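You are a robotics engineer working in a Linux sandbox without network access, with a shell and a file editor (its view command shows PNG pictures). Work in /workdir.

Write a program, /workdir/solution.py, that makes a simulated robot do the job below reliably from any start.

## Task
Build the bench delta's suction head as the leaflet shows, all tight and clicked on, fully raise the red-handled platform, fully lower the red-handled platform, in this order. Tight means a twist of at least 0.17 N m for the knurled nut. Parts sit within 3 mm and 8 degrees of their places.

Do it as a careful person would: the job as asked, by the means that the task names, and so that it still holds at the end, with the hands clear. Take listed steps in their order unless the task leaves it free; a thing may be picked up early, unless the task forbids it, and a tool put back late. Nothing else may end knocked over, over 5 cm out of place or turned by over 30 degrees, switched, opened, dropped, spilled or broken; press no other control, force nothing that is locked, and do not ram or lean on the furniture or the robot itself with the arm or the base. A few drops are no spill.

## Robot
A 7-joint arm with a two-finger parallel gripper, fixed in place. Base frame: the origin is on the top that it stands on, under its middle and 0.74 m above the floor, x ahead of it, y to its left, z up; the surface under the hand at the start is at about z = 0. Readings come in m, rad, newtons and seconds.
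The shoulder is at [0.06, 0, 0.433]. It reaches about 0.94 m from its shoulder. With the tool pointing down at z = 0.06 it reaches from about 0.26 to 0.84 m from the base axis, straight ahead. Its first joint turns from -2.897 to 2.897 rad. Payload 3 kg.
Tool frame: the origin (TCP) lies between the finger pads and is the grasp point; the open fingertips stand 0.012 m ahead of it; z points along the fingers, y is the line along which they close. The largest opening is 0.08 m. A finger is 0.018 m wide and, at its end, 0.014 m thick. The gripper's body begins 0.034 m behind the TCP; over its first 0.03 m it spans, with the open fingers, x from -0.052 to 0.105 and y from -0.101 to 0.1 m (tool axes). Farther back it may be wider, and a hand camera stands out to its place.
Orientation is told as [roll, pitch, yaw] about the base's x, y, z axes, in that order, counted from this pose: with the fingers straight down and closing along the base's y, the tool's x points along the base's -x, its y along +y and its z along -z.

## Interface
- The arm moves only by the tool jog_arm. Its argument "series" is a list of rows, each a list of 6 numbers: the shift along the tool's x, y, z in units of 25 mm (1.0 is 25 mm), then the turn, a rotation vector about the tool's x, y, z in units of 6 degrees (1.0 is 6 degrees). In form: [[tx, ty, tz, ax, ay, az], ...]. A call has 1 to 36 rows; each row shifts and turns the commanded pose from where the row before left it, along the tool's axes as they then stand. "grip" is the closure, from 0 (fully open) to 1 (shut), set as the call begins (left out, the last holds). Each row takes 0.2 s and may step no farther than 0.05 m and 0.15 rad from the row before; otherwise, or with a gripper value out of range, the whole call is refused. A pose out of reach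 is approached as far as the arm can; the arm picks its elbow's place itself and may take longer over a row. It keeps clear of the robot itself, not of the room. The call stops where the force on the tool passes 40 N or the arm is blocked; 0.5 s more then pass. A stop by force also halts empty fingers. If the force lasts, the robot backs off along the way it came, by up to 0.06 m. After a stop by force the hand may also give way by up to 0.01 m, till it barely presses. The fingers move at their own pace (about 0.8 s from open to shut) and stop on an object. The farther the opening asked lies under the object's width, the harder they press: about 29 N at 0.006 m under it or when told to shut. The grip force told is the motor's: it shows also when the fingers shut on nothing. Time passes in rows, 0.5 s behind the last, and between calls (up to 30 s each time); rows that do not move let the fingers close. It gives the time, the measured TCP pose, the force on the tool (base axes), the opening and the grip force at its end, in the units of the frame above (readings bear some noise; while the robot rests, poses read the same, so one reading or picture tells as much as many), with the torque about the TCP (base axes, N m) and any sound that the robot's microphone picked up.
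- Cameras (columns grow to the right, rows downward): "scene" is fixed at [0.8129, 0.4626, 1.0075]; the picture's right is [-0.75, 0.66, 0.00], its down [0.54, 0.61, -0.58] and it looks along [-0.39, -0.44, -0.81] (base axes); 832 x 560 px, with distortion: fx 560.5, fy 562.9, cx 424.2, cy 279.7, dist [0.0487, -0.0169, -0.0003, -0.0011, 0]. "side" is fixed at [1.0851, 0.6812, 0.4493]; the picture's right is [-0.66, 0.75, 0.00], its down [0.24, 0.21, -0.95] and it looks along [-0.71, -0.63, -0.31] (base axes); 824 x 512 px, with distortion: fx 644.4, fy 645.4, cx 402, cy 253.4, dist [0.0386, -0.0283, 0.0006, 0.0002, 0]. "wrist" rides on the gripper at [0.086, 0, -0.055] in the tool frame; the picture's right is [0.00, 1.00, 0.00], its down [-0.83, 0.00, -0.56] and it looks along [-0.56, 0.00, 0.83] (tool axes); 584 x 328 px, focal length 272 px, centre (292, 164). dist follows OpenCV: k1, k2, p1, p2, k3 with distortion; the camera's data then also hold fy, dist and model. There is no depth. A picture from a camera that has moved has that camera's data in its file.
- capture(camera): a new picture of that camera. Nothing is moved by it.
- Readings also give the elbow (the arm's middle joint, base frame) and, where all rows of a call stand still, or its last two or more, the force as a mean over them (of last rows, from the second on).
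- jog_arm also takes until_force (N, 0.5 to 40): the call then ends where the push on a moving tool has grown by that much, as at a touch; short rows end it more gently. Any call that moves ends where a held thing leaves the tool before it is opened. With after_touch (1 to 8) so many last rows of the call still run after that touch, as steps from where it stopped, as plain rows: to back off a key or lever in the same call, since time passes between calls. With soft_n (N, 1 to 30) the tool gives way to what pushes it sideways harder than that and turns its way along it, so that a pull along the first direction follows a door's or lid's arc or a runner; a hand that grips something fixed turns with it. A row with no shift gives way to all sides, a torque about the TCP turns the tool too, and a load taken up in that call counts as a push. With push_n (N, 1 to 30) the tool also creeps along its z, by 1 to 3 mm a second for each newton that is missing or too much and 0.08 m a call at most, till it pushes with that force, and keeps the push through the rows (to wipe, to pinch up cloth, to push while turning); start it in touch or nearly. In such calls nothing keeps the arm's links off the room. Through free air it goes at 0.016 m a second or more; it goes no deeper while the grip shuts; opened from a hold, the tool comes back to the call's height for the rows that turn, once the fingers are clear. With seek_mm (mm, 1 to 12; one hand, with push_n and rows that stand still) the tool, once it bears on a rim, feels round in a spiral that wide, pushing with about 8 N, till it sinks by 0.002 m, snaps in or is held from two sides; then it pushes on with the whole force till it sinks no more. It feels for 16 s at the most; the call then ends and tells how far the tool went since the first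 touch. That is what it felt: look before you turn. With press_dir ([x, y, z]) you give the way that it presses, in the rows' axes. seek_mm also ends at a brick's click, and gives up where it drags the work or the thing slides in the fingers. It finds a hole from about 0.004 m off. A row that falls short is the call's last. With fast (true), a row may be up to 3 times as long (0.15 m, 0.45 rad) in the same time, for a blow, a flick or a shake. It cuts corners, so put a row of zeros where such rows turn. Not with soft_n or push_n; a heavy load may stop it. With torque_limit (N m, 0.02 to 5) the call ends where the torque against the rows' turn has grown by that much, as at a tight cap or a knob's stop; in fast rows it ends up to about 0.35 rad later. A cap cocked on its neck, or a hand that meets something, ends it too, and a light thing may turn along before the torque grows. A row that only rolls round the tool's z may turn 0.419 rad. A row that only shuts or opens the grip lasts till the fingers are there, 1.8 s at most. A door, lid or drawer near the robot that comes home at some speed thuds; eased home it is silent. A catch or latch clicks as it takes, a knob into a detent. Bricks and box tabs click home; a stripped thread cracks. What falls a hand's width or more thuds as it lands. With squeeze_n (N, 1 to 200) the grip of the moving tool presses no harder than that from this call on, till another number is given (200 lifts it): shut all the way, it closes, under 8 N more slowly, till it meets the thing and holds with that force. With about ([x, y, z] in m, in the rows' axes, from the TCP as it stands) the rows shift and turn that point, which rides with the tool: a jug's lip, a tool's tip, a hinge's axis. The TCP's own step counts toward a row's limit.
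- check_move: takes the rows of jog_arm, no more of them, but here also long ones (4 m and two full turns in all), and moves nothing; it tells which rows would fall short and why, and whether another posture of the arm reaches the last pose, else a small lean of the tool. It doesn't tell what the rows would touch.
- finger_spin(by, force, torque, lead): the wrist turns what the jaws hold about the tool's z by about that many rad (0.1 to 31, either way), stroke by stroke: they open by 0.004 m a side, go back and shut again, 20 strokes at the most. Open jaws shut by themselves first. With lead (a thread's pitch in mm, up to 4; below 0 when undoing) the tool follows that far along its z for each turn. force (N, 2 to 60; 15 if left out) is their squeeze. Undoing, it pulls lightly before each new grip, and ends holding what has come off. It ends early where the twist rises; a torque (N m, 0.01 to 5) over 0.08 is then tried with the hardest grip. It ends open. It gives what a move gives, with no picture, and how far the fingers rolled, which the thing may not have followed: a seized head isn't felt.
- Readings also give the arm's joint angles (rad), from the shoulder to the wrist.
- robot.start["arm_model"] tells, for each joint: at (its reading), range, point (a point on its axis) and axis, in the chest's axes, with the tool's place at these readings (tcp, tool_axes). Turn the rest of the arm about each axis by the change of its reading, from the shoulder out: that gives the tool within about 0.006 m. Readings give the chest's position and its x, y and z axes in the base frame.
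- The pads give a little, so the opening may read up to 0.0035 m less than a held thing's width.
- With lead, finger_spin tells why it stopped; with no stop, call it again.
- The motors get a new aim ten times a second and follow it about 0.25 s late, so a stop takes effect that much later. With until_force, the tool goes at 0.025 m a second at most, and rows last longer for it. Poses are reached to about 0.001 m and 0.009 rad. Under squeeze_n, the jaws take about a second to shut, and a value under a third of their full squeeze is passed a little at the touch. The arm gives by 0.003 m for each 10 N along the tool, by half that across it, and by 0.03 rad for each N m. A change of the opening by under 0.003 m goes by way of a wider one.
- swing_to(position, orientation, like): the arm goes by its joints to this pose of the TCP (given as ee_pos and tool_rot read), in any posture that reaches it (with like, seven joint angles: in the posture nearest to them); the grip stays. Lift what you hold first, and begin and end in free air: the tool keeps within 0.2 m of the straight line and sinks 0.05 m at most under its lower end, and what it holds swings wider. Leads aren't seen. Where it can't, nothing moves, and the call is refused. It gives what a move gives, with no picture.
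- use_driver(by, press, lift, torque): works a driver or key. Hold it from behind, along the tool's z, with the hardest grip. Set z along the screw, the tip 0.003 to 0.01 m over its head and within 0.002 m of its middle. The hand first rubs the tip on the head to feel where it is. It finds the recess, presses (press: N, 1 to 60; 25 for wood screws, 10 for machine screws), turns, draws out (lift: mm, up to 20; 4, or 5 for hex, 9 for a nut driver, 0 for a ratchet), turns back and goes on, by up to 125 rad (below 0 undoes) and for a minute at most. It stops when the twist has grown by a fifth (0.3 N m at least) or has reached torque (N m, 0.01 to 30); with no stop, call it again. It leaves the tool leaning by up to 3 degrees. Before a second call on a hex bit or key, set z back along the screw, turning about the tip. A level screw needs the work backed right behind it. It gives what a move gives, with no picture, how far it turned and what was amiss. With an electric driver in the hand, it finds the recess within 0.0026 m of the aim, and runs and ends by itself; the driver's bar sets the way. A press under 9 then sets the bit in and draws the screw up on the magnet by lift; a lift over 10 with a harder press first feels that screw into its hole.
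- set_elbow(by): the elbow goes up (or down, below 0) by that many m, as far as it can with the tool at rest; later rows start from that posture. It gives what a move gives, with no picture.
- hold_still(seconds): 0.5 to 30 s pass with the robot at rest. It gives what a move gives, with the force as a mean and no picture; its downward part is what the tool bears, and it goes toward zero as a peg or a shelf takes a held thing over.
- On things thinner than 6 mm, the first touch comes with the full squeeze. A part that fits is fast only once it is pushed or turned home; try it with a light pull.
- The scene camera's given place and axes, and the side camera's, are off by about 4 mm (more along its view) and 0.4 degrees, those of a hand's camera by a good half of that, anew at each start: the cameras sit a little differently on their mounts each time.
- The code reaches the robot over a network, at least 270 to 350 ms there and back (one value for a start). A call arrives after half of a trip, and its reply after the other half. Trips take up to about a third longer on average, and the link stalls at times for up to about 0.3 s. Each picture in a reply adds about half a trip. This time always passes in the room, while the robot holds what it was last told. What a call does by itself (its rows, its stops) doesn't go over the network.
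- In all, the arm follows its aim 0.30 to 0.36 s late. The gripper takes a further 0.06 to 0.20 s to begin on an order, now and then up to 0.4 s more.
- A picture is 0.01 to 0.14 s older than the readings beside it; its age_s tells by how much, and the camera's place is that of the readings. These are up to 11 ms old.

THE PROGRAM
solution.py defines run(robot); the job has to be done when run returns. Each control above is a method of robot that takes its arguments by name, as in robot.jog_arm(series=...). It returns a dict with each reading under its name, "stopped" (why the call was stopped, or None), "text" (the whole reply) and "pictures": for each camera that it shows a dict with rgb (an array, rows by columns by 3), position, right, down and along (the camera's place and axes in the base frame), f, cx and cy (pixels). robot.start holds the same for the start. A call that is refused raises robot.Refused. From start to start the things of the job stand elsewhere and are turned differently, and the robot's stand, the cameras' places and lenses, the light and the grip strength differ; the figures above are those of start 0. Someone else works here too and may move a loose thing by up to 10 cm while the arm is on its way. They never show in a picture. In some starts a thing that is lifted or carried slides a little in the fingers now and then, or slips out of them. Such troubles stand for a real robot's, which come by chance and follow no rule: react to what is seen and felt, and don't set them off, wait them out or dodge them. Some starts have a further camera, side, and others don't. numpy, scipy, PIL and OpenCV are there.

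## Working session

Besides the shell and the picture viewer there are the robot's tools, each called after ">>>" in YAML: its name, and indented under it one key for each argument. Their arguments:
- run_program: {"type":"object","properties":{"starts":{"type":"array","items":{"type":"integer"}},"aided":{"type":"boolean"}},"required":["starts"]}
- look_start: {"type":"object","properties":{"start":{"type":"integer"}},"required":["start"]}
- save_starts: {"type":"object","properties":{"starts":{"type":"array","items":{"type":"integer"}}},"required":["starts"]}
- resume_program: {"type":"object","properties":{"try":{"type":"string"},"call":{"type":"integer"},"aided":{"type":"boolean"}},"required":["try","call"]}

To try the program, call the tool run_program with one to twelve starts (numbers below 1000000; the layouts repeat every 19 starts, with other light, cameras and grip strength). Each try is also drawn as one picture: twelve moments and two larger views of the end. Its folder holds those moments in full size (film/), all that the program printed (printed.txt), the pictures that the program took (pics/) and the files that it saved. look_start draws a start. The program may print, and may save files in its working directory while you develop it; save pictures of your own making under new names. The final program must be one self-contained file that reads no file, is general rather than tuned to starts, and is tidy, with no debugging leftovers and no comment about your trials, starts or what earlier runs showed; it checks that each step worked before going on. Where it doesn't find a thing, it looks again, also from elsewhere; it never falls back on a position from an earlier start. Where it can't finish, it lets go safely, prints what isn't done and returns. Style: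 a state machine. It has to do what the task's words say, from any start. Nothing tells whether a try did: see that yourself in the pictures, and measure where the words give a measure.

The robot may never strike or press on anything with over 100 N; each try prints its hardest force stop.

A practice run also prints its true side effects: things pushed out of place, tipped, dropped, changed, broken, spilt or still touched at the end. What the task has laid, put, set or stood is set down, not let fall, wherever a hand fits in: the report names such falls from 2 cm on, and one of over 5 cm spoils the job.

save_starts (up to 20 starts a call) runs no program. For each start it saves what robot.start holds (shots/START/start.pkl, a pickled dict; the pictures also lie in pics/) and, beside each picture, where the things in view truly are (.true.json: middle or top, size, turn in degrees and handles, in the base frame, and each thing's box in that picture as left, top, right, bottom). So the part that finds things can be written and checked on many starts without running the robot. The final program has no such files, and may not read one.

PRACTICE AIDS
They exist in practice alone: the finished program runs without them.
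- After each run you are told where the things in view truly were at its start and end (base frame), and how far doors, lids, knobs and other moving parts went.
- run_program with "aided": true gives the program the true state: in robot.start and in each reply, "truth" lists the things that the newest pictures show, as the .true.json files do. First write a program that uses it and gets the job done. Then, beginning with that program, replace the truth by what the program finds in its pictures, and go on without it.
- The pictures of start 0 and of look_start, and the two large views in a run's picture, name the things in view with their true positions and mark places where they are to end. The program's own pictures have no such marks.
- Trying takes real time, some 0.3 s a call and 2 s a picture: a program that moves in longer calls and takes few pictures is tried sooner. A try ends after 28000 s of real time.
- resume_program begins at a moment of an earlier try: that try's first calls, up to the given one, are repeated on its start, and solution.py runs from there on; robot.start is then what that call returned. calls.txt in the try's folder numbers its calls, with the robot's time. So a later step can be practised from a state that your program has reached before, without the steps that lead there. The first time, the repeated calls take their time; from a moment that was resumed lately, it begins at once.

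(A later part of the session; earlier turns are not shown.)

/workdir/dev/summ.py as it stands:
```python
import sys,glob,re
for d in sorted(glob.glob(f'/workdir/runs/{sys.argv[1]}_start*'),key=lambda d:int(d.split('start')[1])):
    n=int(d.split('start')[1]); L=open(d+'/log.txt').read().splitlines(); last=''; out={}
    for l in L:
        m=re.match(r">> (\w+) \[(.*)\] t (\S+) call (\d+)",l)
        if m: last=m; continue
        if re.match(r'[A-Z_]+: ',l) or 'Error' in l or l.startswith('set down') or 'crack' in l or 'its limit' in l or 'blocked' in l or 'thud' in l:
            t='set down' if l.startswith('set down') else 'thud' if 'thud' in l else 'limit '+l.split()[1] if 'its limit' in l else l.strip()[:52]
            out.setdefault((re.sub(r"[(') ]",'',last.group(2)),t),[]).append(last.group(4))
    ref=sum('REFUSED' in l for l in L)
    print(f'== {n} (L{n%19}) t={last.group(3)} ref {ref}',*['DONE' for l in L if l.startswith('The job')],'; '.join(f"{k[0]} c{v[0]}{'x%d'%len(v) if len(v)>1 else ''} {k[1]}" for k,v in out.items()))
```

>>> run_program:
  starts: [196,180,170,175,160,162,163,164,165,166,167,168]

```text
start 196: the program ran to its end; ended at 2010 s after 616 calls; force stops 0; side effects: none; picture: runs/033_start196/film.png
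truly, at the start (base frame, m): bench delta middle [0.45, 0.366, 0.035], turned 79.0 degrees; star gasket middle [0.692, 0.396, 0.023], turned 174.0 degrees; star manifold middle [0.763, 0.246, 0.014], turned -133.0 degrees; brass filter middle [0.036, 0.359, 0.007], turned -178.0 degrees; brass filter middle [0.187, 0.474, 0.007], turned 114.0 degrees; brass filter middle [0.029, 0.395, 0.007], turned -165.0 degrees; blue ejector middle [0.25, 0.365, 0.015], turned 102.0 degrees; knurled nut middle [0.185, 0.233, 0.015], turned -103.0 degrees; knurled nut middle [0.258, 0.304, 0.015], turned -17.0 degrees; knurled nut middle [0.273, 0.466, 0.011], turned 123.0 degrees; knurled nut middle [0.129, 0.455, 0.015], turned -130.0 degrees; small suction cup middle [0.136, 0.266, 0.022], turned 113.0 degrees; small suction cup middle [0.203, 0.418, 0.022], turned -60.0 degrees; small suction cup middle [0.035, 0.267, 0.014], turned 138.0 degrees; white muffler middle [0.233, 0.196, 0.008], turned 5.0 degrees; red-handled platform middle [0.463, 0.363, 0.137], slid to 0.0004 (shut 0.0, open 0.06)
truly, at the end (base frame, m): bench delta middle [0.45, 0.366, 0.035], turned 79.0 degrees; star gasket middle [0.459, 0.376, 0.141], turned -41.0 degrees; star manifold middle [0.454, 0.352, 0.149], turned -161.0 degrees; brass filter middle [0.485, 0.405, 0.162], turned 130.0 degrees; brass filter middle [0.399, 0.376, 0.162], turned 73.0 degrees; brass filter middle [0.466, 0.316, 0.162], turned -176.0 degrees; blue ejector middle [0.45, 0.366, 0.162], turned 106.0 degrees; knurled nut middle [0.399, 0.376, 0.175], turned 125.0 degrees; knurled nut middle [0.45, 0.366, 0.175], turned -88.0 degrees; knurled nut middle [0.467, 0.316, 0.175], turned 22.0 degrees; knurled nut middle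 [0.484, 0.405, 0.175], turned -126.0 degrees; small suction cup middle [0.399, 0.376, 0.201], turned 101.0 degrees; small suction cup middle [0.467, 0.316, 0.201], turned -70.0 degrees; small suction cup middle [0.484, 0.405, 0.201], turned 38.0 degrees; white muffler middle [0.45, 0.366, 0.198], turned 54.0 degrees; red-handled platform middle [0.463, 0.363, 0.137], slid to 0.0 (shut 0.0, open 0.06)
truly, parts that move: red-handled platform slides from 0 (shut) to 60 (open) mm: 0.4 at the start, -0 to 60 on the way, 0 at the end
rt 1550 The job is done.

start 180: the program ran to its end; ended at 1862 s after 534 calls; force stops 0; side effects: none; picture: runs/033_start180/film.png
truly, at the start (base frame, m): bench delta middle [0.26, -0.185, 0.035], turned 90.0 degrees; star gasket middle [0.327, -0.431, 0.023], turned 103.0 degrees; star manifold middle [0.195, -0.461, 0.026], turned 103.0 degrees; brass filter middle [0.284, 0.203, 0.007], turned -8.0 degrees; brass filter middle [0.454, -0.192, 0.007], turned -3.0 degrees; brass filter middle [0.354, 0.144, 0.015], turned 0.0 degrees; blue ejector middle [0.416, 0.077, 0.015], turned -104.0 degrees; knurled nut middle [0.154, 0.235, 0.007], turned 94.0 degrees; knurled nut middle [0.478, 0.011, 0.007], turned -11.0 degrees; knurled nut middle [0.441, -0.133, 0.007], turned 33.0 degrees; knurled nut middle [0.282, 0.099, 0.015], turned -177.0 degrees; small suction cup middle [0.24, 0.124, 0.022], turned -5.0 degrees; small suction cup middle [0.259, 0.023, 0.022], turned -87.0 degrees; small suction cup middle [0.317, 0.027, 0.022], turned 37.0 degrees; white muffler middle [0.391, 0.247, 0.011], turned -138.0 degrees; red-handled platform middle [0.273, -0.185, 0.137], slid to 0.0001 (shut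 0.0, open 0.06)
truly, at the end (base frame, m): bench delta middle [0.26, -0.185, 0.035], turned 90.0 degrees; star gasket middle [0.266, -0.174, 0.14], turned -30.0 degrees; star manifold middle [0.247, -0.185, 0.149], turned 90.0 degrees; brass filter middle [0.207, -0.184, 0.162], turned 97.0 degrees; brass filter middle [0.286, -0.23, 0.162], turned 85.0 degrees; brass filter middle [0.285, -0.14, 0.162], turned -135.0 degrees; blue ejector middle [0.259, -0.185, 0.162], turned 45.0 degrees; knurled nut middle [0.286, -0.23, 0.175], turned 33.0 degrees; knurled nut middle [0.286, -0.14, 0.175], turned 30.0 degrees; knurled nut middle [0.26, -0.185, 0.175], turned 113.0 degrees; knurled nut middle [0.208, -0.185, 0.175], turned 123.0 degrees; small suction cup middle [0.286, -0.14, 0.201], turned -50.0 degrees; small suction cup middle [0.286, -0.23, 0.201], turned 34.0 degrees; small suction cup middle [0.208, -0.185, 0.201], turned -97.0 degrees; white muffler middle [0.26, -0.185, 0.198], turned 12.0 degrees; red-handled platform middle [0.273, -0.185, 0.137], slid to -0.0 (shut 0.0, open 0.06)
truly, parts that move: red-handled platform slides from 0 (shut) to 60 (open) mm: 0.1 at the start, 0 to 60 on the way, -0 at the end
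rt 1461 The job is done.

start 170: the program ran to its end; ended at 1767 s after 514 calls; force stops 0; side effects: none; picture: runs/033_start170/film.png
truly, at the start (base frame, m): bench delta middle [0.36, -0.185, 0.035], turned 90.0 degrees; star gasket middle [0.43, -0.474, 0.023], turned 85.0 degrees; star manifold middle [0.296, -0.461, 0.026], turned 85.0 degrees; brass filter middle [0.374, 0.08, 0.015], turned -146.0 degrees; brass filter middle [0.412, 0.085, 0.015], turned 136.0 degrees; brass filter middle [0.55, 0.042, 0.007], turned 78.0 degrees; blue ejector middle [0.369, 0.12, 0.015], turned 84.0 degrees; knurled nut middle [0.491, 0.18, 0.01], turned 168.0 degrees; knurled nut middle [0.558, 0.091, 0.007], turned -154.0 degrees; knurled nut middle [0.519, -0.158, 0.007], turned 102.0 degrees; knurled nut middle [0.533, -0.099, 0.007], turned -124.0 degrees; small suction cup middle [0.415, 0.257, 0.014], turned -141.0 degrees; small suction cup middle [0.528, 0.238, 0.014], turned -104.0 degrees; small suction cup middle [0.334, 0.234, 0.014], turned 148.0 degrees; white muffler middle [0.436, 0.132, 0.019], turned 21.0 degrees; red-handled platform middle [0.373, -0.185, 0.137], slid to 0.0001 (shut 0.0, open 0.06)
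truly, at the end (base frame, m): bench delta middle [0.36, -0.185, 0.035], turned 90.0 degrees; star gasket middle [0.366, -0.173, 0.141], turned -30.0 degrees; star manifold middle [0.366, -0.174, 0.149], turned -30.0 degrees; brass filter middle [0.386, -0.14, 0.162], turned -116.0 degrees; brass filter middle [0.308, -0.185, 0.162], turned 64.0 degrees; brass filter middle [0.386, -0.23, 0.162], turned 62.0 degrees; blue ejector middle [0.36, -0.185, 0.162], turned 23.0 degrees; knurled nut middle [0.386, -0.23, 0.175], turned 108.0 degrees; knurled nut middle [0.308, -0.185, 0.175], turned -158.0 degrees; knurled nut middle [0.386, -0.14, 0.175], turned -86.0 degrees; knurled nut middle [0.36, -0.185, 0.175], turned -35.0 degrees; small suction cup middle [0.308, -0.185, 0.201], turned -142.0 degrees; small suction cup middle [0.386, -0.14, 0.201], turned -103.0 degrees; small suction cup middle [0.386, -0.23, 0.201], turned 136.0 degrees; white muffler middle [0.36, -0.185, 0.198], turned -54.0 degrees; red-handled platform middle [0.373, -0.185, 0.137], slid to 0.0001 (shut 0.0, open 0.06)
truly, parts that move: red-handled platform slides from 0 (shut) to 60 (open) mm: 0.1 at the start, -0 to 60 on the way, 0.1 at the end
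rt 1477 The job is done.

start 175: the program ran to its end; ended at 1568 s after 472 calls; force stops 0; side effects: none; picture: runs/033_start175/film.png
truly, at the start (base frame, m): bench delta middle [0.36, -0.085, 0.035], turned 90.0 degrees; star gasket middle [0.427, -0.354, 0.023], turned 83.0 degrees; star manifold middle [0.293, -0.337, 0.026], turned 83.0 degrees; brass filter middle [0.516, -0.018, 0.007], turned -55.0 degrees; brass filter middle [0.568, 0.023, 0.007], turned -166.0 degrees; brass filter middle [0.523, 0.101, 0.007], turned 127.0 degrees; blue ejector middle [0.541, 0.152, 0.007], turned -7.0 degrees; knurled nut middle [0.477, 0.199, 0.015], turned -97.0 degrees; knurled nut middle [0.5, 0.32, 0.007], turned 36.0 degrees; knurled nut middle [0.378, 0.166, 0.015], turned 77.0 degrees; knurled nut middle [0.258, 0.214, 0.015], turned 104.0 degrees; small suction cup middle [0.363, 0.309, 0.014], turned 172.0 degrees; small suction cup middle [0.183, 0.208, 0.014], turned 173.0 degrees; small suction cup middle [0.402, 0.219, 0.022], turned 114.0 degrees; white muffler middle [0.54, 0.256, 0.011], turned 5.0 degrees; red-handled platform middle [0.373, -0.085, 0.137], slid to 0.0001 (shut 0.0, open 0.06)
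truly, at the end (base frame, m): bench delta middle [0.36, -0.085, 0.035], turned 90.0 degrees; star gasket middle [0.347, -0.085, 0.14], turned 90.0 degrees; star manifold middle [0.346, -0.085, 0.149], turned 90.0 degrees; brass filter middle [0.309, -0.085, 0.162], turned -84.0 degrees; brass filter middle [0.386, -0.04, 0.162], turned -92.0 degrees; brass filter middle [0.386, -0.129, 0.162], turned 142.0 degrees; blue ejector middle [0.359, -0.084, 0.162], turned 23.0 degrees; knurled nut middle [0.308, -0.085, 0.175], turned -39.0 degrees; knurled nut middle [0.386, -0.04, 0.175], turned 4.0 degrees; knurled nut middle [0.386, -0.13, 0.175], turned 33.0 degrees; knurled nut middle [0.36, -0.085, 0.175], turned -7.0 degrees; small suction cup middle [0.386, -0.13, 0.201], turned 113.0 degrees; small suction cup middle [0.386, -0.04, 0.201], turned -156.0 degrees; small suction cup middle [0.308, -0.085, 0.201], turned -81.0 degrees; white muffler middle [0.36, -0.085, 0.198], turned -9.0 degrees; red-handled platform middle [0.373, -0.085, 0.137], slid to -0.0 (shut 0.0, open 0.06)
truly, parts that move: red-handled platform slides from 0 (shut) to 60 (open) mm: 0.1 at the start, 0 to 60 on the way, -0 at the end
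rt 1254 The job is done.

start 160: the program ran to its end; ended at 1821 s after 488 calls; force stops 0; side effects: none; picture: runs/033_start160/film.png
truly, at the start (base frame, m): bench delta middle [0.456, 0.053, 0.035], turned 135.0 degrees; star gasket middle [0.674, -0.073, 0.023], turned 144.0 degrees; star manifold middle [0.648, -0.24, 0.014], turned -145.0 degrees; brass filter middle [0.124, 0.304, 0.007], turned -135.0 degrees; brass filter middle [0.42, 0.245, 0.015], turned -125.0 degrees; brass filter middle [0.446, 0.33, 0.007], turned -152.0 degrees; blue ejector middle [0.571, 0.217, 0.007], turned -144.0 degrees; knurled nut middle [0.338, 0.436, 0.007], turned -24.0 degrees; knurled nut middle [0.344, 0.163, 0.015], turned -180.0 degrees; knurled nut middle [0.214, 0.434, 0.007], turned 29.0 degrees; knurled nut middle [0.482, 0.298, 0.007], turned 155.0 degrees; small suction cup middle [0.287, 0.276, 0.022], turned 94.0 degrees; small suction cup middle [0.349, 0.339, 0.022], turned -176.0 degrees; small suction cup middle [0.265, 0.394, 0.014], turned 5.0 degrees; white muffler middle [0.204, 0.254, 0.019], turned -142.0 degrees; red-handled platform middle [0.465, 0.063, 0.137], slid to 0.0001 (shut 0.0, open 0.06)
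truly, at the end (base frame, m): bench delta middle [0.456, 0.053, 0.035], turned 135.0 degrees; star gasket middle [0.468, 0.05, 0.14], turned -105.0 degrees; star manifold middle [0.447, 0.044, 0.149], turned 135.0 degrees; brass filter middle [0.506, 0.039, 0.162], turned 90.0 degrees; brass filter middle [0.442, 0.104, 0.162], turned -67.0 degrees; brass filter middle [0.42, 0.017, 0.162], turned -137.0 degrees; blue ejector middle [0.456, 0.053, 0.162], turned -175.0 degrees; knurled nut middle [0.419, 0.016, 0.175], turned -38.0 degrees; knurled nut middle [0.506, 0.04, 0.175], turned -106.0 degrees; knurled nut middle [0.442, 0.103, 0.175], turned 3.0 degrees; knurled nut middle [0.456, 0.053, 0.175], turned 173.0 degrees; small suction cup middle [0.442, 0.103, 0.201], turned 110.0 degrees; small suction cup middle [0.506, 0.04, 0.201], turned 140.0 degrees; small suction cup middle [0.419, 0.016, 0.201], turned -58.0 degrees; white muffler middle [0.456, 0.053, 0.198], turned 67.0 degrees; red-handled platform middle [0.465, 0.063, 0.137], slid to -0.0 (shut 0.0, open 0.06)
truly, parts that move: red-handled platform slides from 0 (shut) to 60 (open) mm: 0.1 at the start, -0 to 60 on the way, -0 at the end
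rt 1532 The job is done.

start 162: the program ran to its end; ended at 315 s after 133 calls; force stops 0; side effects: none; picture: runs/033_start162/film.png
truly, at the start (base frame, m): bench delta middle [0.36, -0.235, 0.035], turned 90.0 degrees; star gasket middle [0.444, -0.508, 0.023], turned 98.0 degrees; star manifold middle [0.279, -0.515, 0.014], turned -174.0 degrees; brass filter middle [0.533, -0.119, 0.007], turned -89.0 degrees; brass filter middle [0.42, 0.069, 0.015], turned -5.0 degrees; brass filter middle [0.288, 0.186, 0.007], turned 30.0 degrees; blue ejector middle [0.406, 0.168, 0.007], turned -36.0 degrees; knurled nut middle [0.54, 0.13, 0.007], turned -132.0 degrees; knurled nut middle [0.536, 0.039, 0.007], turned 75.0 degrees; knurled nut middle [0.386, -0.03, 0.015], turned 58.0 degrees; knurled nut middle [0.469, 0.154, 0.007], turned -8.0 degrees; small suction cup middle [0.308, -0.062, 0.022], turned -9.0 degrees; small suction cup middle [0.267, 0.095, 0.022], turned -135.0 degrees; small suction cup middle [0.482, -0.049, 0.022], turned -111.0 degrees; white muffler middle [0.404, 0.021, 0.019], turned 104.0 degrees; red-handled platform middle [0.373, -0.235, 0.137], slid to 0.0001 (shut 0.0, open 0.06)
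truly, at the end (base frame, m): bench delta middle [0.36, -0.235, 0.035], turned 90.0 degrees; star gasket middle [0.215, -0.262, 0.026], turned -76.0 degrees; star manifold middle [0.279, -0.515, 0.014], turned -174.0 degrees; brass filter middle [0.533, -0.119, 0.007], turned -89.0 degrees; brass filter middle [0.42, 0.069, 0.015], turned -5.0 degrees; brass filter middle [0.288, 0.186, 0.007], turned 30.0 degrees; blue ejector middle [0.406, 0.168, 0.007], turned -36.0 degrees; knurled nut middle [0.54, 0.13, 0.007], turned -132.0 degrees; knurled nut middle [0.536, 0.039, 0.007], turned 75.0 degrees; knurled nut middle [0.386, -0.03, 0.015], turned 58.0 degrees; knurled nut middle [0.469, 0.154, 0.007], turned -8.0 degrees; small suction cup middle [0.308, -0.062, 0.022], turned -9.0 degrees; small suction cup middle [0.267, 0.095, 0.022], turned -135.0 degrees; small suction cup middle [0.482, -0.049, 0.022], turned -111.0 degrees; white muffler middle [0.404, 0.021, 0.019], turned 104.0 degrees; red-handled platform middle [0.373, -0.235, 0.137], slid to 0.0 (shut 0.0, open 0.06)
truly, parts that move: red-handled platform slides from 0 (shut) to 60 (open) mm: 0.1 at the start, 0 to 0.1 on the way, 0 at the end
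rt 279 Not done: mount a gasket, mount a manifold, mount a ejector, mount a filter, mount a filter, mount a filter, mount a nut, mount a nut, mount a nut, mo

start 163: the program ran to its end; ended at 1851 s after 534 calls; force stops 1, the hardest at 40 N; side effects: none; picture: runs/033_start163/film.png
truly, at the start (base frame, m): bench delta middle [0.527, -0.017, 0.035], turned 135.0 degrees; star gasket middle [0.758, -0.146, 0.023], turned 139.0 degrees; star manifold middle [0.699, -0.297, 0.014], turned -47.0 degrees; brass filter middle [0.244, 0.271, 0.007], turned -21.0 degrees; brass filter middle [0.634, 0.128, 0.007], turned 171.0 degrees; brass filter middle [0.363, 0.37, 0.007], turned 38.0 degrees; blue ejector middle [0.56, 0.163, 0.007], turned -141.0 degrees; knurled nut middle [0.478, 0.26, 0.011], turned -146.0 degrees; knurled nut middle [0.27, 0.346, 0.007], turned 88.0 degrees; knurled nut middle [0.533, 0.238, 0.007], turned -71.0 degrees; knurled nut middle [0.221, 0.206, 0.007], turned 30.0 degrees; small suction cup middle [0.163, 0.197, 0.014], turned -59.0 degrees; small suction cup middle [0.303, 0.109, 0.022], turned 5.0 degrees; small suction cup middle [0.433, 0.354, 0.014], turned 74.0 degrees; white muffler middle [0.385, 0.124, 0.019], turned -100.0 degrees; red-handled platform middle [0.536, -0.008, 0.137], slid to 0.0001 (shut 0.0, open 0.06)
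truly, at the end (base frame, m): bench delta middle [0.527, -0.017, 0.035], turned 135.0 degrees; star gasket middle [0.518, -0.026, 0.14], turned 135.0 degrees; star manifold middle [0.539, -0.02, 0.149], turned -105.0 degrees; brass filter middle [0.577, -0.031, 0.162], turned -52.0 degrees; brass filter middle [0.489, -0.054, 0.162], turned 127.0 degrees; brass filter middle [0.513, 0.033, 0.162], turned 36.0 degrees; blue ejector middle [0.528, -0.017, 0.162], turned -111.0 degrees; knurled nut middle [0.577, -0.031, 0.175], turned -136.0 degrees; knurled nut middle [0.513, 0.033, 0.175], turned 67.0 degrees; knurled nut middle [0.527, -0.017, 0.175], turned -108.0 degrees; knurled nut middle [0.49, -0.054, 0.175], turned -122.0 degrees; small suction cup middle [0.577, -0.031, 0.201], turned -58.0 degrees; small suction cup middle [0.513, 0.033, 0.201], turned 108.0 degrees; small suction cup middle [0.49, -0.054, 0.201], turned -31.0 degrees; white muffler middle [0.527, -0.017, 0.198], turned -92.0 degrees; red-handled platform middle [0.536, -0.008, 0.137], slid to -0.0 (shut 0.0, open 0.06)
truly, parts that move: red-handled platform slides from 0 (shut) to 60 (open) mm: 0.1 at the start, -0 to 60 on the way, -0 at the end
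rt 1440 The job is done.

start 164: the program ran to its end; ended at 1686 s after 468 calls; force stops 0; side effects: none; picture: runs/033_start164/film.png
truly, at the start (base frame, m): bench delta middle [0.392, -0.265, 0.035], turned -45.0 degrees; star gasket middle [0.172, -0.174, 0.023], turned -44.0 degrees; star manifold middle [0.287, -0.063, 0.014], turned 48.0 degrees; brass filter middle [0.252, -0.343, 0.007], turned 48.0 degrees; brass filter middle [0.618, -0.447, 0.015], turned -119.0 degrees; brass filter middle [0.327, -0.461, 0.007], turned -3.0 degrees; blue ejector middle [0.638, -0.488, 0.015], turned -65.0 degrees; knurled nut middle [0.582, -0.479, 0.015], turned 39.0 degrees; knurled nut middle [0.36, -0.513, 0.007], turned 103.0 degrees; knurled nut middle [0.748, -0.413, 0.007], turned -54.0 degrees; knurled nut middle [0.695, -0.537, 0.007], turned -75.0 degrees; small suction cup middle [0.581, -0.646, 0.014], turned -118.0 degrees; small suction cup middle [0.472, -0.591, 0.014], turned 64.0 degrees; small suction cup middle [0.596, -0.541, 0.022], turned -113.0 degrees; white muffler middle [0.504, -0.634, 0.011], turned -103.0 degrees; red-handled platform middle [0.383, -0.275, 0.137], slid to 0.0001 (shut 0.0, open 0.06)
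truly, at the end (base frame, m): bench delta middle [0.391, -0.265, 0.035], turned -46.0 degrees; star gasket middle [0.401, -0.256, 0.141], turned -46.0 degrees; star manifold middle [0.401, -0.256, 0.149], turned -46.0 degrees; brass filter middle [0.428, -0.228, 0.162], turned 137.0 degrees; brass filter middle [0.404, -0.315, 0.162], turned -171.0 degrees; brass filter middle [0.342, -0.252, 0.162], turned 68.0 degrees; blue ejector middle [0.391, -0.265, 0.162], turned -67.0 degrees; knurled nut middle [0.404, -0.315, 0.175], turned 40.0 degrees; knurled nut middle [0.391, -0.265, 0.175], turned -170.0 degrees; knurled nut middle [0.341, -0.251, 0.175], turned 136.0 degrees; knurled nut middle [0.429, -0.229, 0.175], turned 104.0 degrees; small suction cup middle [0.429, -0.229, 0.201], turned 31.0 degrees; small suction cup middle [0.341, -0.251, 0.201], turned 3.0 degrees; small suction cup middle [0.404, -0.315, 0.201], turned -159.0 degrees; white muffler middle [0.391, -0.265, 0.198], turned -149.0 degrees; red-handled platform middle [0.382, -0.274, 0.137], slid to 0.0 (shut 0.0, open 0.06)
truly, parts that move: red-handled platform slides from 0 (shut) to 60 (open) mm: 0.1 at the start, -0 to 60 on the way, 0 at the end
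rt 1352 The job is done.

start 165: the program ran to its end; ended at 2068 s after 553 calls; force stops 0; side effects: none; picture: runs/033_start165/film.png
truly, at the start (base frame, m): bench delta middle [0.096, -0.452, 0.035], turned 50.0 degrees; star gasket middle [-0.08, -0.65, 0.023], turned 52.0 degrees; star manifold middle [-0.187, -0.567, 0.026], turned 52.0 degrees; brass filter middle [0.397, -0.178, 0.007], turned 13.0 degrees; brass filter middle [0.303, -0.254, 0.015], turned 76.0 degrees; brass filter middle [0.345, -0.286, 0.015], turned -135.0 degrees; blue ejector middle [0.308, -0.421, 0.007], turned 178.0 degrees; knurled nut middle [0.274, -0.038, 0.007], turned 23.0 degrees; knurled nut middle [0.349, -0.372, 0.007], turned 167.0 degrees; knurled nut middle [0.164, -0.29, 0.007], turned -81.0 degrees; knurled nut middle [0.277, -0.313, 0.015], turned 33.0 degrees; small suction cup middle [0.336, -0.201, 0.022], turned 63.0 degrees; small suction cup middle [0.455, -0.187, 0.014], turned -42.0 degrees; small suction cup middle [0.352, -0.124, 0.014], turned 76.0 degrees; white muffler middle [0.323, -0.334, 0.019], turned -160.0 degrees; red-handled platform middle [0.106, -0.46, 0.137], slid to 0.0004 (shut 0.0, open 0.06)
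truly, at the end (base frame, m): bench delta middle [0.095, -0.452, 0.035], turned 50.0 degrees; star gasket middle [0.085, -0.443, 0.14], turned 50.0 degrees; star manifold middle [0.085, -0.444, 0.149], turned 50.0 degrees; brass filter middle [0.056, -0.419, 0.162], turned -57.0 degrees; brass filter middle [0.144, -0.435, 0.162], turned 67.0 degrees; brass filter middle [0.086, -0.504, 0.162], turned 149.0 degrees; blue ejector middle [0.096, -0.452, 0.162], turned 168.0 degrees; knurled nut middle [0.055, -0.419, 0.175], turned 143.0 degrees; knurled nut middle [0.144, -0.435, 0.175], turned 11.0 degrees; knurled nut middle [0.086, -0.504, 0.175], turned -75.0 degrees; knurled nut middle [0.095, -0.452, 0.175], turned -91.0 degrees; small suction cup middle [0.055, -0.419, 0.201], turned 54.0 degrees; small suction cup middle [0.086, -0.504, 0.201], turned -158.0 degrees; small suction cup middle [0.144, -0.435, 0.201], turned 52.0 degrees; white muffler middle [0.095, -0.452, 0.198], turned 90.0 degrees; red-handled platform middle [0.105, -0.461, 0.137], slid to -0.0 (shut 0.0, open 0.06)
truly, parts that move: red-handled platform slides from 0 (shut) to 60 (open) mm: 0.4 at the start, -0 to 60 on the way, -0 at the end
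rt 1643 The job is done.

start 166: the program ran to its end; ended at 1715 s after 486 calls; force stops 0; side effects: none; picture: runs/033_start166/film.png
truly, at the start (base frame, m): bench delta middle [0.435, 0.31, 0.035], turned -180.0 degrees; star gasket middle [0.702, 0.411, 0.023], turned -175.0 degrees; star manifold middle [0.715, 0.277, 0.026], turned -175.0 degrees; brass filter middle [0.433, 0.482, 0.007], turned 8.0 degrees; brass filter middle [0.173, 0.303, 0.015], turned -17.0 degrees; brass filter middle [0.123, 0.333, 0.015], turned 84.0 degrees; blue ejector middle [0.078, 0.424, 0.015], turned -71.0 degrees; knurled nut middle [0.075, 0.277, 0.015], turned -167.0 degrees; knurled nut middle [0.209, 0.489, 0.007], turned 0.0 degrees; knurled nut middle [0.387, 0.47, 0.007], turned 50.0 degrees; knurled nut middle [0.212, 0.437, 0.015], turned 85.0 degrees; small suction cup middle [0.013, 0.297, 0.014], turned -52.0 degrees; small suction cup middle [0.08, 0.363, 0.022], turned 14.0 degrees; small suction cup middle [0.024, 0.399, 0.014], turned 179.0 degrees; white muffler middle [0.238, 0.309, 0.019], turned 110.0 degrees; red-handled platform middle [0.435, 0.323, 0.137], slid to 0.0001 (shut 0.0, open 0.06)
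truly, at the end (base frame, m): bench delta middle [0.435, 0.31, 0.035], turned -180.0 degrees; star gasket middle [0.435, 0.297, 0.14], turned -180.0 degrees; star manifold middle [0.434, 0.297, 0.149], turned 180.0 degrees; brass filter middle [0.48, 0.336, 0.162], turned -23.0 degrees; brass filter middle [0.434, 0.258, 0.162], turned -124.0 degrees; brass filter middle [0.389, 0.336, 0.162], turned 83.0 degrees; blue ejector middle [0.435, 0.309, 0.162], turned -99.0 degrees; knurled nut middle [0.39, 0.336, 0.175], turned 42.0 degrees; knurled nut middle [0.435, 0.258, 0.175], turned -48.0 degrees; knurled nut middle [0.435, 0.31, 0.175], turned 145.0 degrees; knurled nut middle [0.48, 0.336, 0.175], turned 51.0 degrees; small suction cup middle [0.435, 0.258, 0.201], turned 158.0 degrees; small suction cup middle [0.39, 0.336, 0.201], turned -76.0 degrees; small suction cup middle [0.48, 0.336, 0.201], turned 180.0 degrees; white muffler middle [0.435, 0.31, 0.198], turned 126.0 degrees; red-handled platform middle [0.435, 0.323, 0.137], slid to -0.0 (shut 0.0, open 0.06)
truly, parts that move: red-handled platform slides from 0 (shut) to 60 (open) mm: 0.1 at the start, 0 to 60 on the way, -0 at the end
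rt 1367 The job is done.

start 167: the program ran to its end; ended at 1756 s after 489 calls; force stops 0; side effects: none; picture: runs/033_start167/film.png
truly, at the start (base frame, m): bench delta middle [0.31, -0.185, 0.035], turned 90.0 degrees; star gasket middle [0.378, -0.452, 0.023], turned 96.0 degrees; star manifold middle [0.26, -0.542, 0.014], turned 8.0 degrees; brass filter middle [0.431, 0.045, 0.015], turned -22.0 degrees; brass filter middle [0.172, 0.142, 0.007], turned 13.0 degrees; brass filter middle [0.189, 0.238, 0.007], turned 161.0 degrees; blue ejector middle [0.364, 0.166, 0.015], turned 3.0 degrees; knurled nut middle [0.504, 0.079, 0.007], turned 79.0 degrees; knurled nut middle [0.507, 0.175, 0.007], turned -179.0 degrees; knurled nut middle [0.493, 0.017, 0.007], turned 134.0 degrees; knurled nut middle [0.277, 0.155, 0.015], turned 86.0 degrees; small suction cup middle [0.296, 0.018, 0.022], turned -158.0 degrees; small suction cup middle [0.371, 0.031, 0.022], turned -164.0 degrees; small suction cup middle [0.463, -0.097, 0.014], turned 105.0 degrees; white muffler middle [0.432, 0.207, 0.011], turned 97.0 degrees; red-handled platform middle [0.323, -0.185, 0.137], slid to 0.0001 (shut 0.0, open 0.06)
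truly, at the end (base frame, m): bench delta middle [0.31, -0.185, 0.035], turned 90.0 degrees; star gasket middle [0.297, -0.185, 0.14], turned 90.0 degrees; star manifold middle [0.317, -0.196, 0.149], turned -150.0 degrees; brass filter middle [0.336, -0.14, 0.162], turned -7.0 degrees; brass filter middle [0.336, -0.229, 0.162], turned -15.0 degrees; brass filter middle [0.259, -0.185, 0.162], turned 162.0 degrees; blue ejector middle [0.31, -0.185, 0.162], turned -28.0 degrees; knurled nut middle [0.31, -0.185, 0.175], turned 26.0 degrees; knurled nut middle [0.258, -0.185, 0.175], turned -50.0 degrees; knurled nut middle [0.336, -0.14, 0.175], turned 146.0 degrees; knurled nut middle [0.337, -0.23, 0.175], turned -114.0 degrees; small suction cup middle [0.336, -0.14, 0.201], turned -9.0 degrees; small suction cup middle [0.258, -0.185, 0.201], turned -88.0 degrees; small suction cup middle [0.337, -0.23, 0.201], turned -149.0 degrees; white muffler middle [0.31, -0.185, 0.198], turned 84.0 degrees; red-handled platform middle [0.324, -0.185, 0.137], slid to -0.0 (shut 0.0, open 0.06)
truly, parts that move: red-handled platform slides from 0 (shut) to 60 (open) mm: 0.1 at the start, 0 to 59.9 on the way, -0 at the end
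rt 1414 The job is done.

start 168: the program ran to its end; ended at 1714 s after 510 calls; force stops 0; side effects: none; picture: runs/033_start168/film.png
truly, at the start (base frame, m): bench delta middle [0.456, 0.053, 0.035], turned 135.0 degrees; star gasket middle [0.703, -0.093, 0.023], turned 135.0 degrees; star manifold middle [0.607, -0.188, 0.026], turned 135.0 degrees; brass filter middle [0.255, 0.415, 0.007], turned -80.0 degrees; brass filter middle [0.39, 0.335, 0.015], turned 101.0 degrees; brass filter middle [0.196, 0.167, 0.011], turned -140.0 degrees; blue ejector middle [0.445, 0.348, 0.007], turned 46.0 degrees; knurled nut middle [0.51, 0.223, 0.007], turned -144.0 degrees; knurled nut middle [0.3, 0.247, 0.015], turned 31.0 degrees; knurled nut middle [0.32, 0.344, 0.015], turned -84.0 degrees; knurled nut middle [0.355, 0.263, 0.015], turned -151.0 degrees; small suction cup middle [0.225, 0.321, 0.022], turned 50.0 degrees; small suction cup middle [0.138, 0.377, 0.014], turned 73.0 degrees; small suction cup middle [0.176, 0.271, 0.022], turned -49.0 degrees; white muffler middle [0.349, 0.393, 0.011], turned 30.0 degrees; red-handled platform middle [0.465, 0.063, 0.137], slid to 0.0001 (shut 0.0, open 0.06)
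truly, at the end (base frame, m): bench delta middle [0.456, 0.053, 0.035], turned 135.0 degrees; star gasket middle [0.453, 0.067, 0.141], turned 15.0 degrees; star manifold middle [0.452, 0.066, 0.149], turned 15.0 degrees; brass filter middle [0.418, 0.016, 0.162], turned -65.0 degrees; brass filter middle [0.443, 0.104, 0.162], turned 145.0 degrees; brass filter middle [0.506, 0.04, 0.162], turned 146.0 degrees; blue ejector middle [0.456, 0.054, 0.162], turned 91.0 degrees; knurled nut middle [0.443, 0.103, 0.176], turned -132.0 degrees; knurled nut middle [0.456, 0.053, 0.176], turned 49.0 degrees; knurled nut middle [0.506, 0.04, 0.176], turned -136.0 degrees; knurled nut middle [0.419, 0.016, 0.176], turned 178.0 degrees; small suction cup middle [0.443, 0.103, 0.202], turned 65.0 degrees; small suction cup middle [0.506, 0.04, 0.202], turned 45.0 degrees; small suction cup middle [0.419, 0.016, 0.202], turned -79.0 degrees; white muffler middle [0.456, 0.053, 0.198], turned -30.0 degrees; red-handled platform middle [0.465, 0.063, 0.137], slid to 0.0002 (shut 0.0, open 0.06)
truly, parts that move: red-handled platform slides from 0 (shut) to 60 (open) mm: 0.1 at the start, -0 to 60 on the way, 0.2 at the end
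rt 1360 The job is done.
```

```bash
cd /workdir; python dev/summ.py 033 | cut -c1-260 | head -120; echo; cat runs/033_start162/log.txt | cut -c1-220 | head -120
```

```text
== 160 (L8) t=1810.7 ref 0 DONE cup,0 c401 MOUNT: the cup did not go home on its stud
== 162 (L10) t=305.2 ref 0 gasket,3 c39 MOUNT: the part slipped out of the fingers; gasket,3 c42 CHECK: there is no gasket on the stud
== 163 (L11) t=1840.2 ref 2 DONE filter,1 c132 limit jog_arm; filter,1 c132 PICK: the fingers did not close on the filter; nut,2 c345 set down
== 164 (L12) t=1676.2 ref 1 DONE filter,1 c135 PICK: the filter is no longer where it was
== 165 (L13) t=2057.7 ref 4 DONE nut,2 c337 TIGHTEN: the nut is not tight on its seat; muffler,3 c382x3 MOUNT: the muffler did not go home on its stud; muffler,3 c411 set down
== 166 (L14) t=1705.3 ref 0 DONE 
== 167 (L15) t=1746.6 ref 4 DONE 
== 168 (L16) t=1704.2 ref 2 DONE filter,2 c172 set down
== 170 (L18) t=1757.0 ref 0 DONE nut,0 c230 MOUNT: the platform is not where it was; nut,2 c333 set down
== 175 (L4) t=1558.9 ref 2 DONE 
== 180 (L9) t=1852.0 ref 21 DONE 
== 196 (L6) t=2000.0 ref 0 DONE filter,1 c136 PICK: the filter is no longer where it was; nut,2 c340x2 set down; muffler,3 c438x2 set down

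>> SURVEY [('gasket', 3)] t 0.0 call 0
>> MEASURE [('gasket', 3)] t 27.6 call 15
calibrated 0.86 [ 0.3598 -0.235   0.1375] 0.0
>> SETTLE [('gasket', 3)] t 59.2 call 25
>> FETCH [('gasket', 3)] t 59.2 call 25
examine gasket 1 [(0.88, array([ 0.457 , -0.5059,  0.0218]), 0)]
examine gasket 2 [(0.84, array([ 0.457 , -0.5059,  0.0217]), 0)]
>> PICK [('gasket', 3)] t 78.2 call 29
hover 0.88 [0.3 0.4 0. ] 1.0
grasp lean 0 opening 0.012 tips 0.0187 lack 0.0
>> MOUNT [('gasket', 3)] t 96.1 call 39
   #42 swing_to {} the held thing left the tool; the commanded pose is now the measured one  [0.3756, -0.2602, 0.2253] [0.2, 0.9, -0.1] 0.0004
MOUNT: the part slipped out of the fingers
>> CHECK [('gasket', 3)] t 103.9 call 42
over seat [0.04 0.03 0.03 0.03 0.04 0.04 0.03 0.03 0.03] 6.9
platform [0.76 0.68] [array([ 0. , -0.2, -0. ]), array([ 0. , -0.2,  0. ])]
over seat [0.03 0.03 0.03 0.03 0.04 0.04 0.03 0.03 0.03] 6.2
pressed gasket -4.0
CHECK: there is no gasket on the stud
>> SEARCH [('gasket', 3)] t 120.9 call 48
>> FETCH [('gasket', 3)] t 150.1 call 61
examine gasket 1 [(0.26, array([ 0.2241, -0.2606,  0.0083]), 0)]
>> FETCH [('gasket', 3)] t 157.2 call 64
>> SEARCH [('gasket', 3)] t 157.2 call 64
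>> FETCH [('gasket', 3)] t 226.3 call 93
examine gasket 1 [(0.33, array([ 0.218 , -0.262 ,  0.0464]), 89)]
>> FETCH [('gasket', 3)] t 231.9 call 95
>> SEARCH [('gasket', 3)] t 231.9 call 95
>> FETCH [('gasket', 3)] t 297.1 call 128
examine gasket 1 [(0.35, array([ 0.2168, -0.2595,  0.0524]), 88)]
>> FETCH [('gasket', 3)] t 305.2 call 131
>> SEARCH [('gasket', 3)] t 305.2 call 131
>> GIVE_UP [('gasket', 3)] t 305.2 call 131
>> PARK [('gasket', 3)] t 305.2 call 131
Not done: mount a gasket, mount a manifold, mount a ejector, mount a filter, mount a filter, mount a filter, mount a nut, mount a nut, mount a nut, mount a nut, mount a muffler, mount a cup, mount a cup, mount a cup, rai
```

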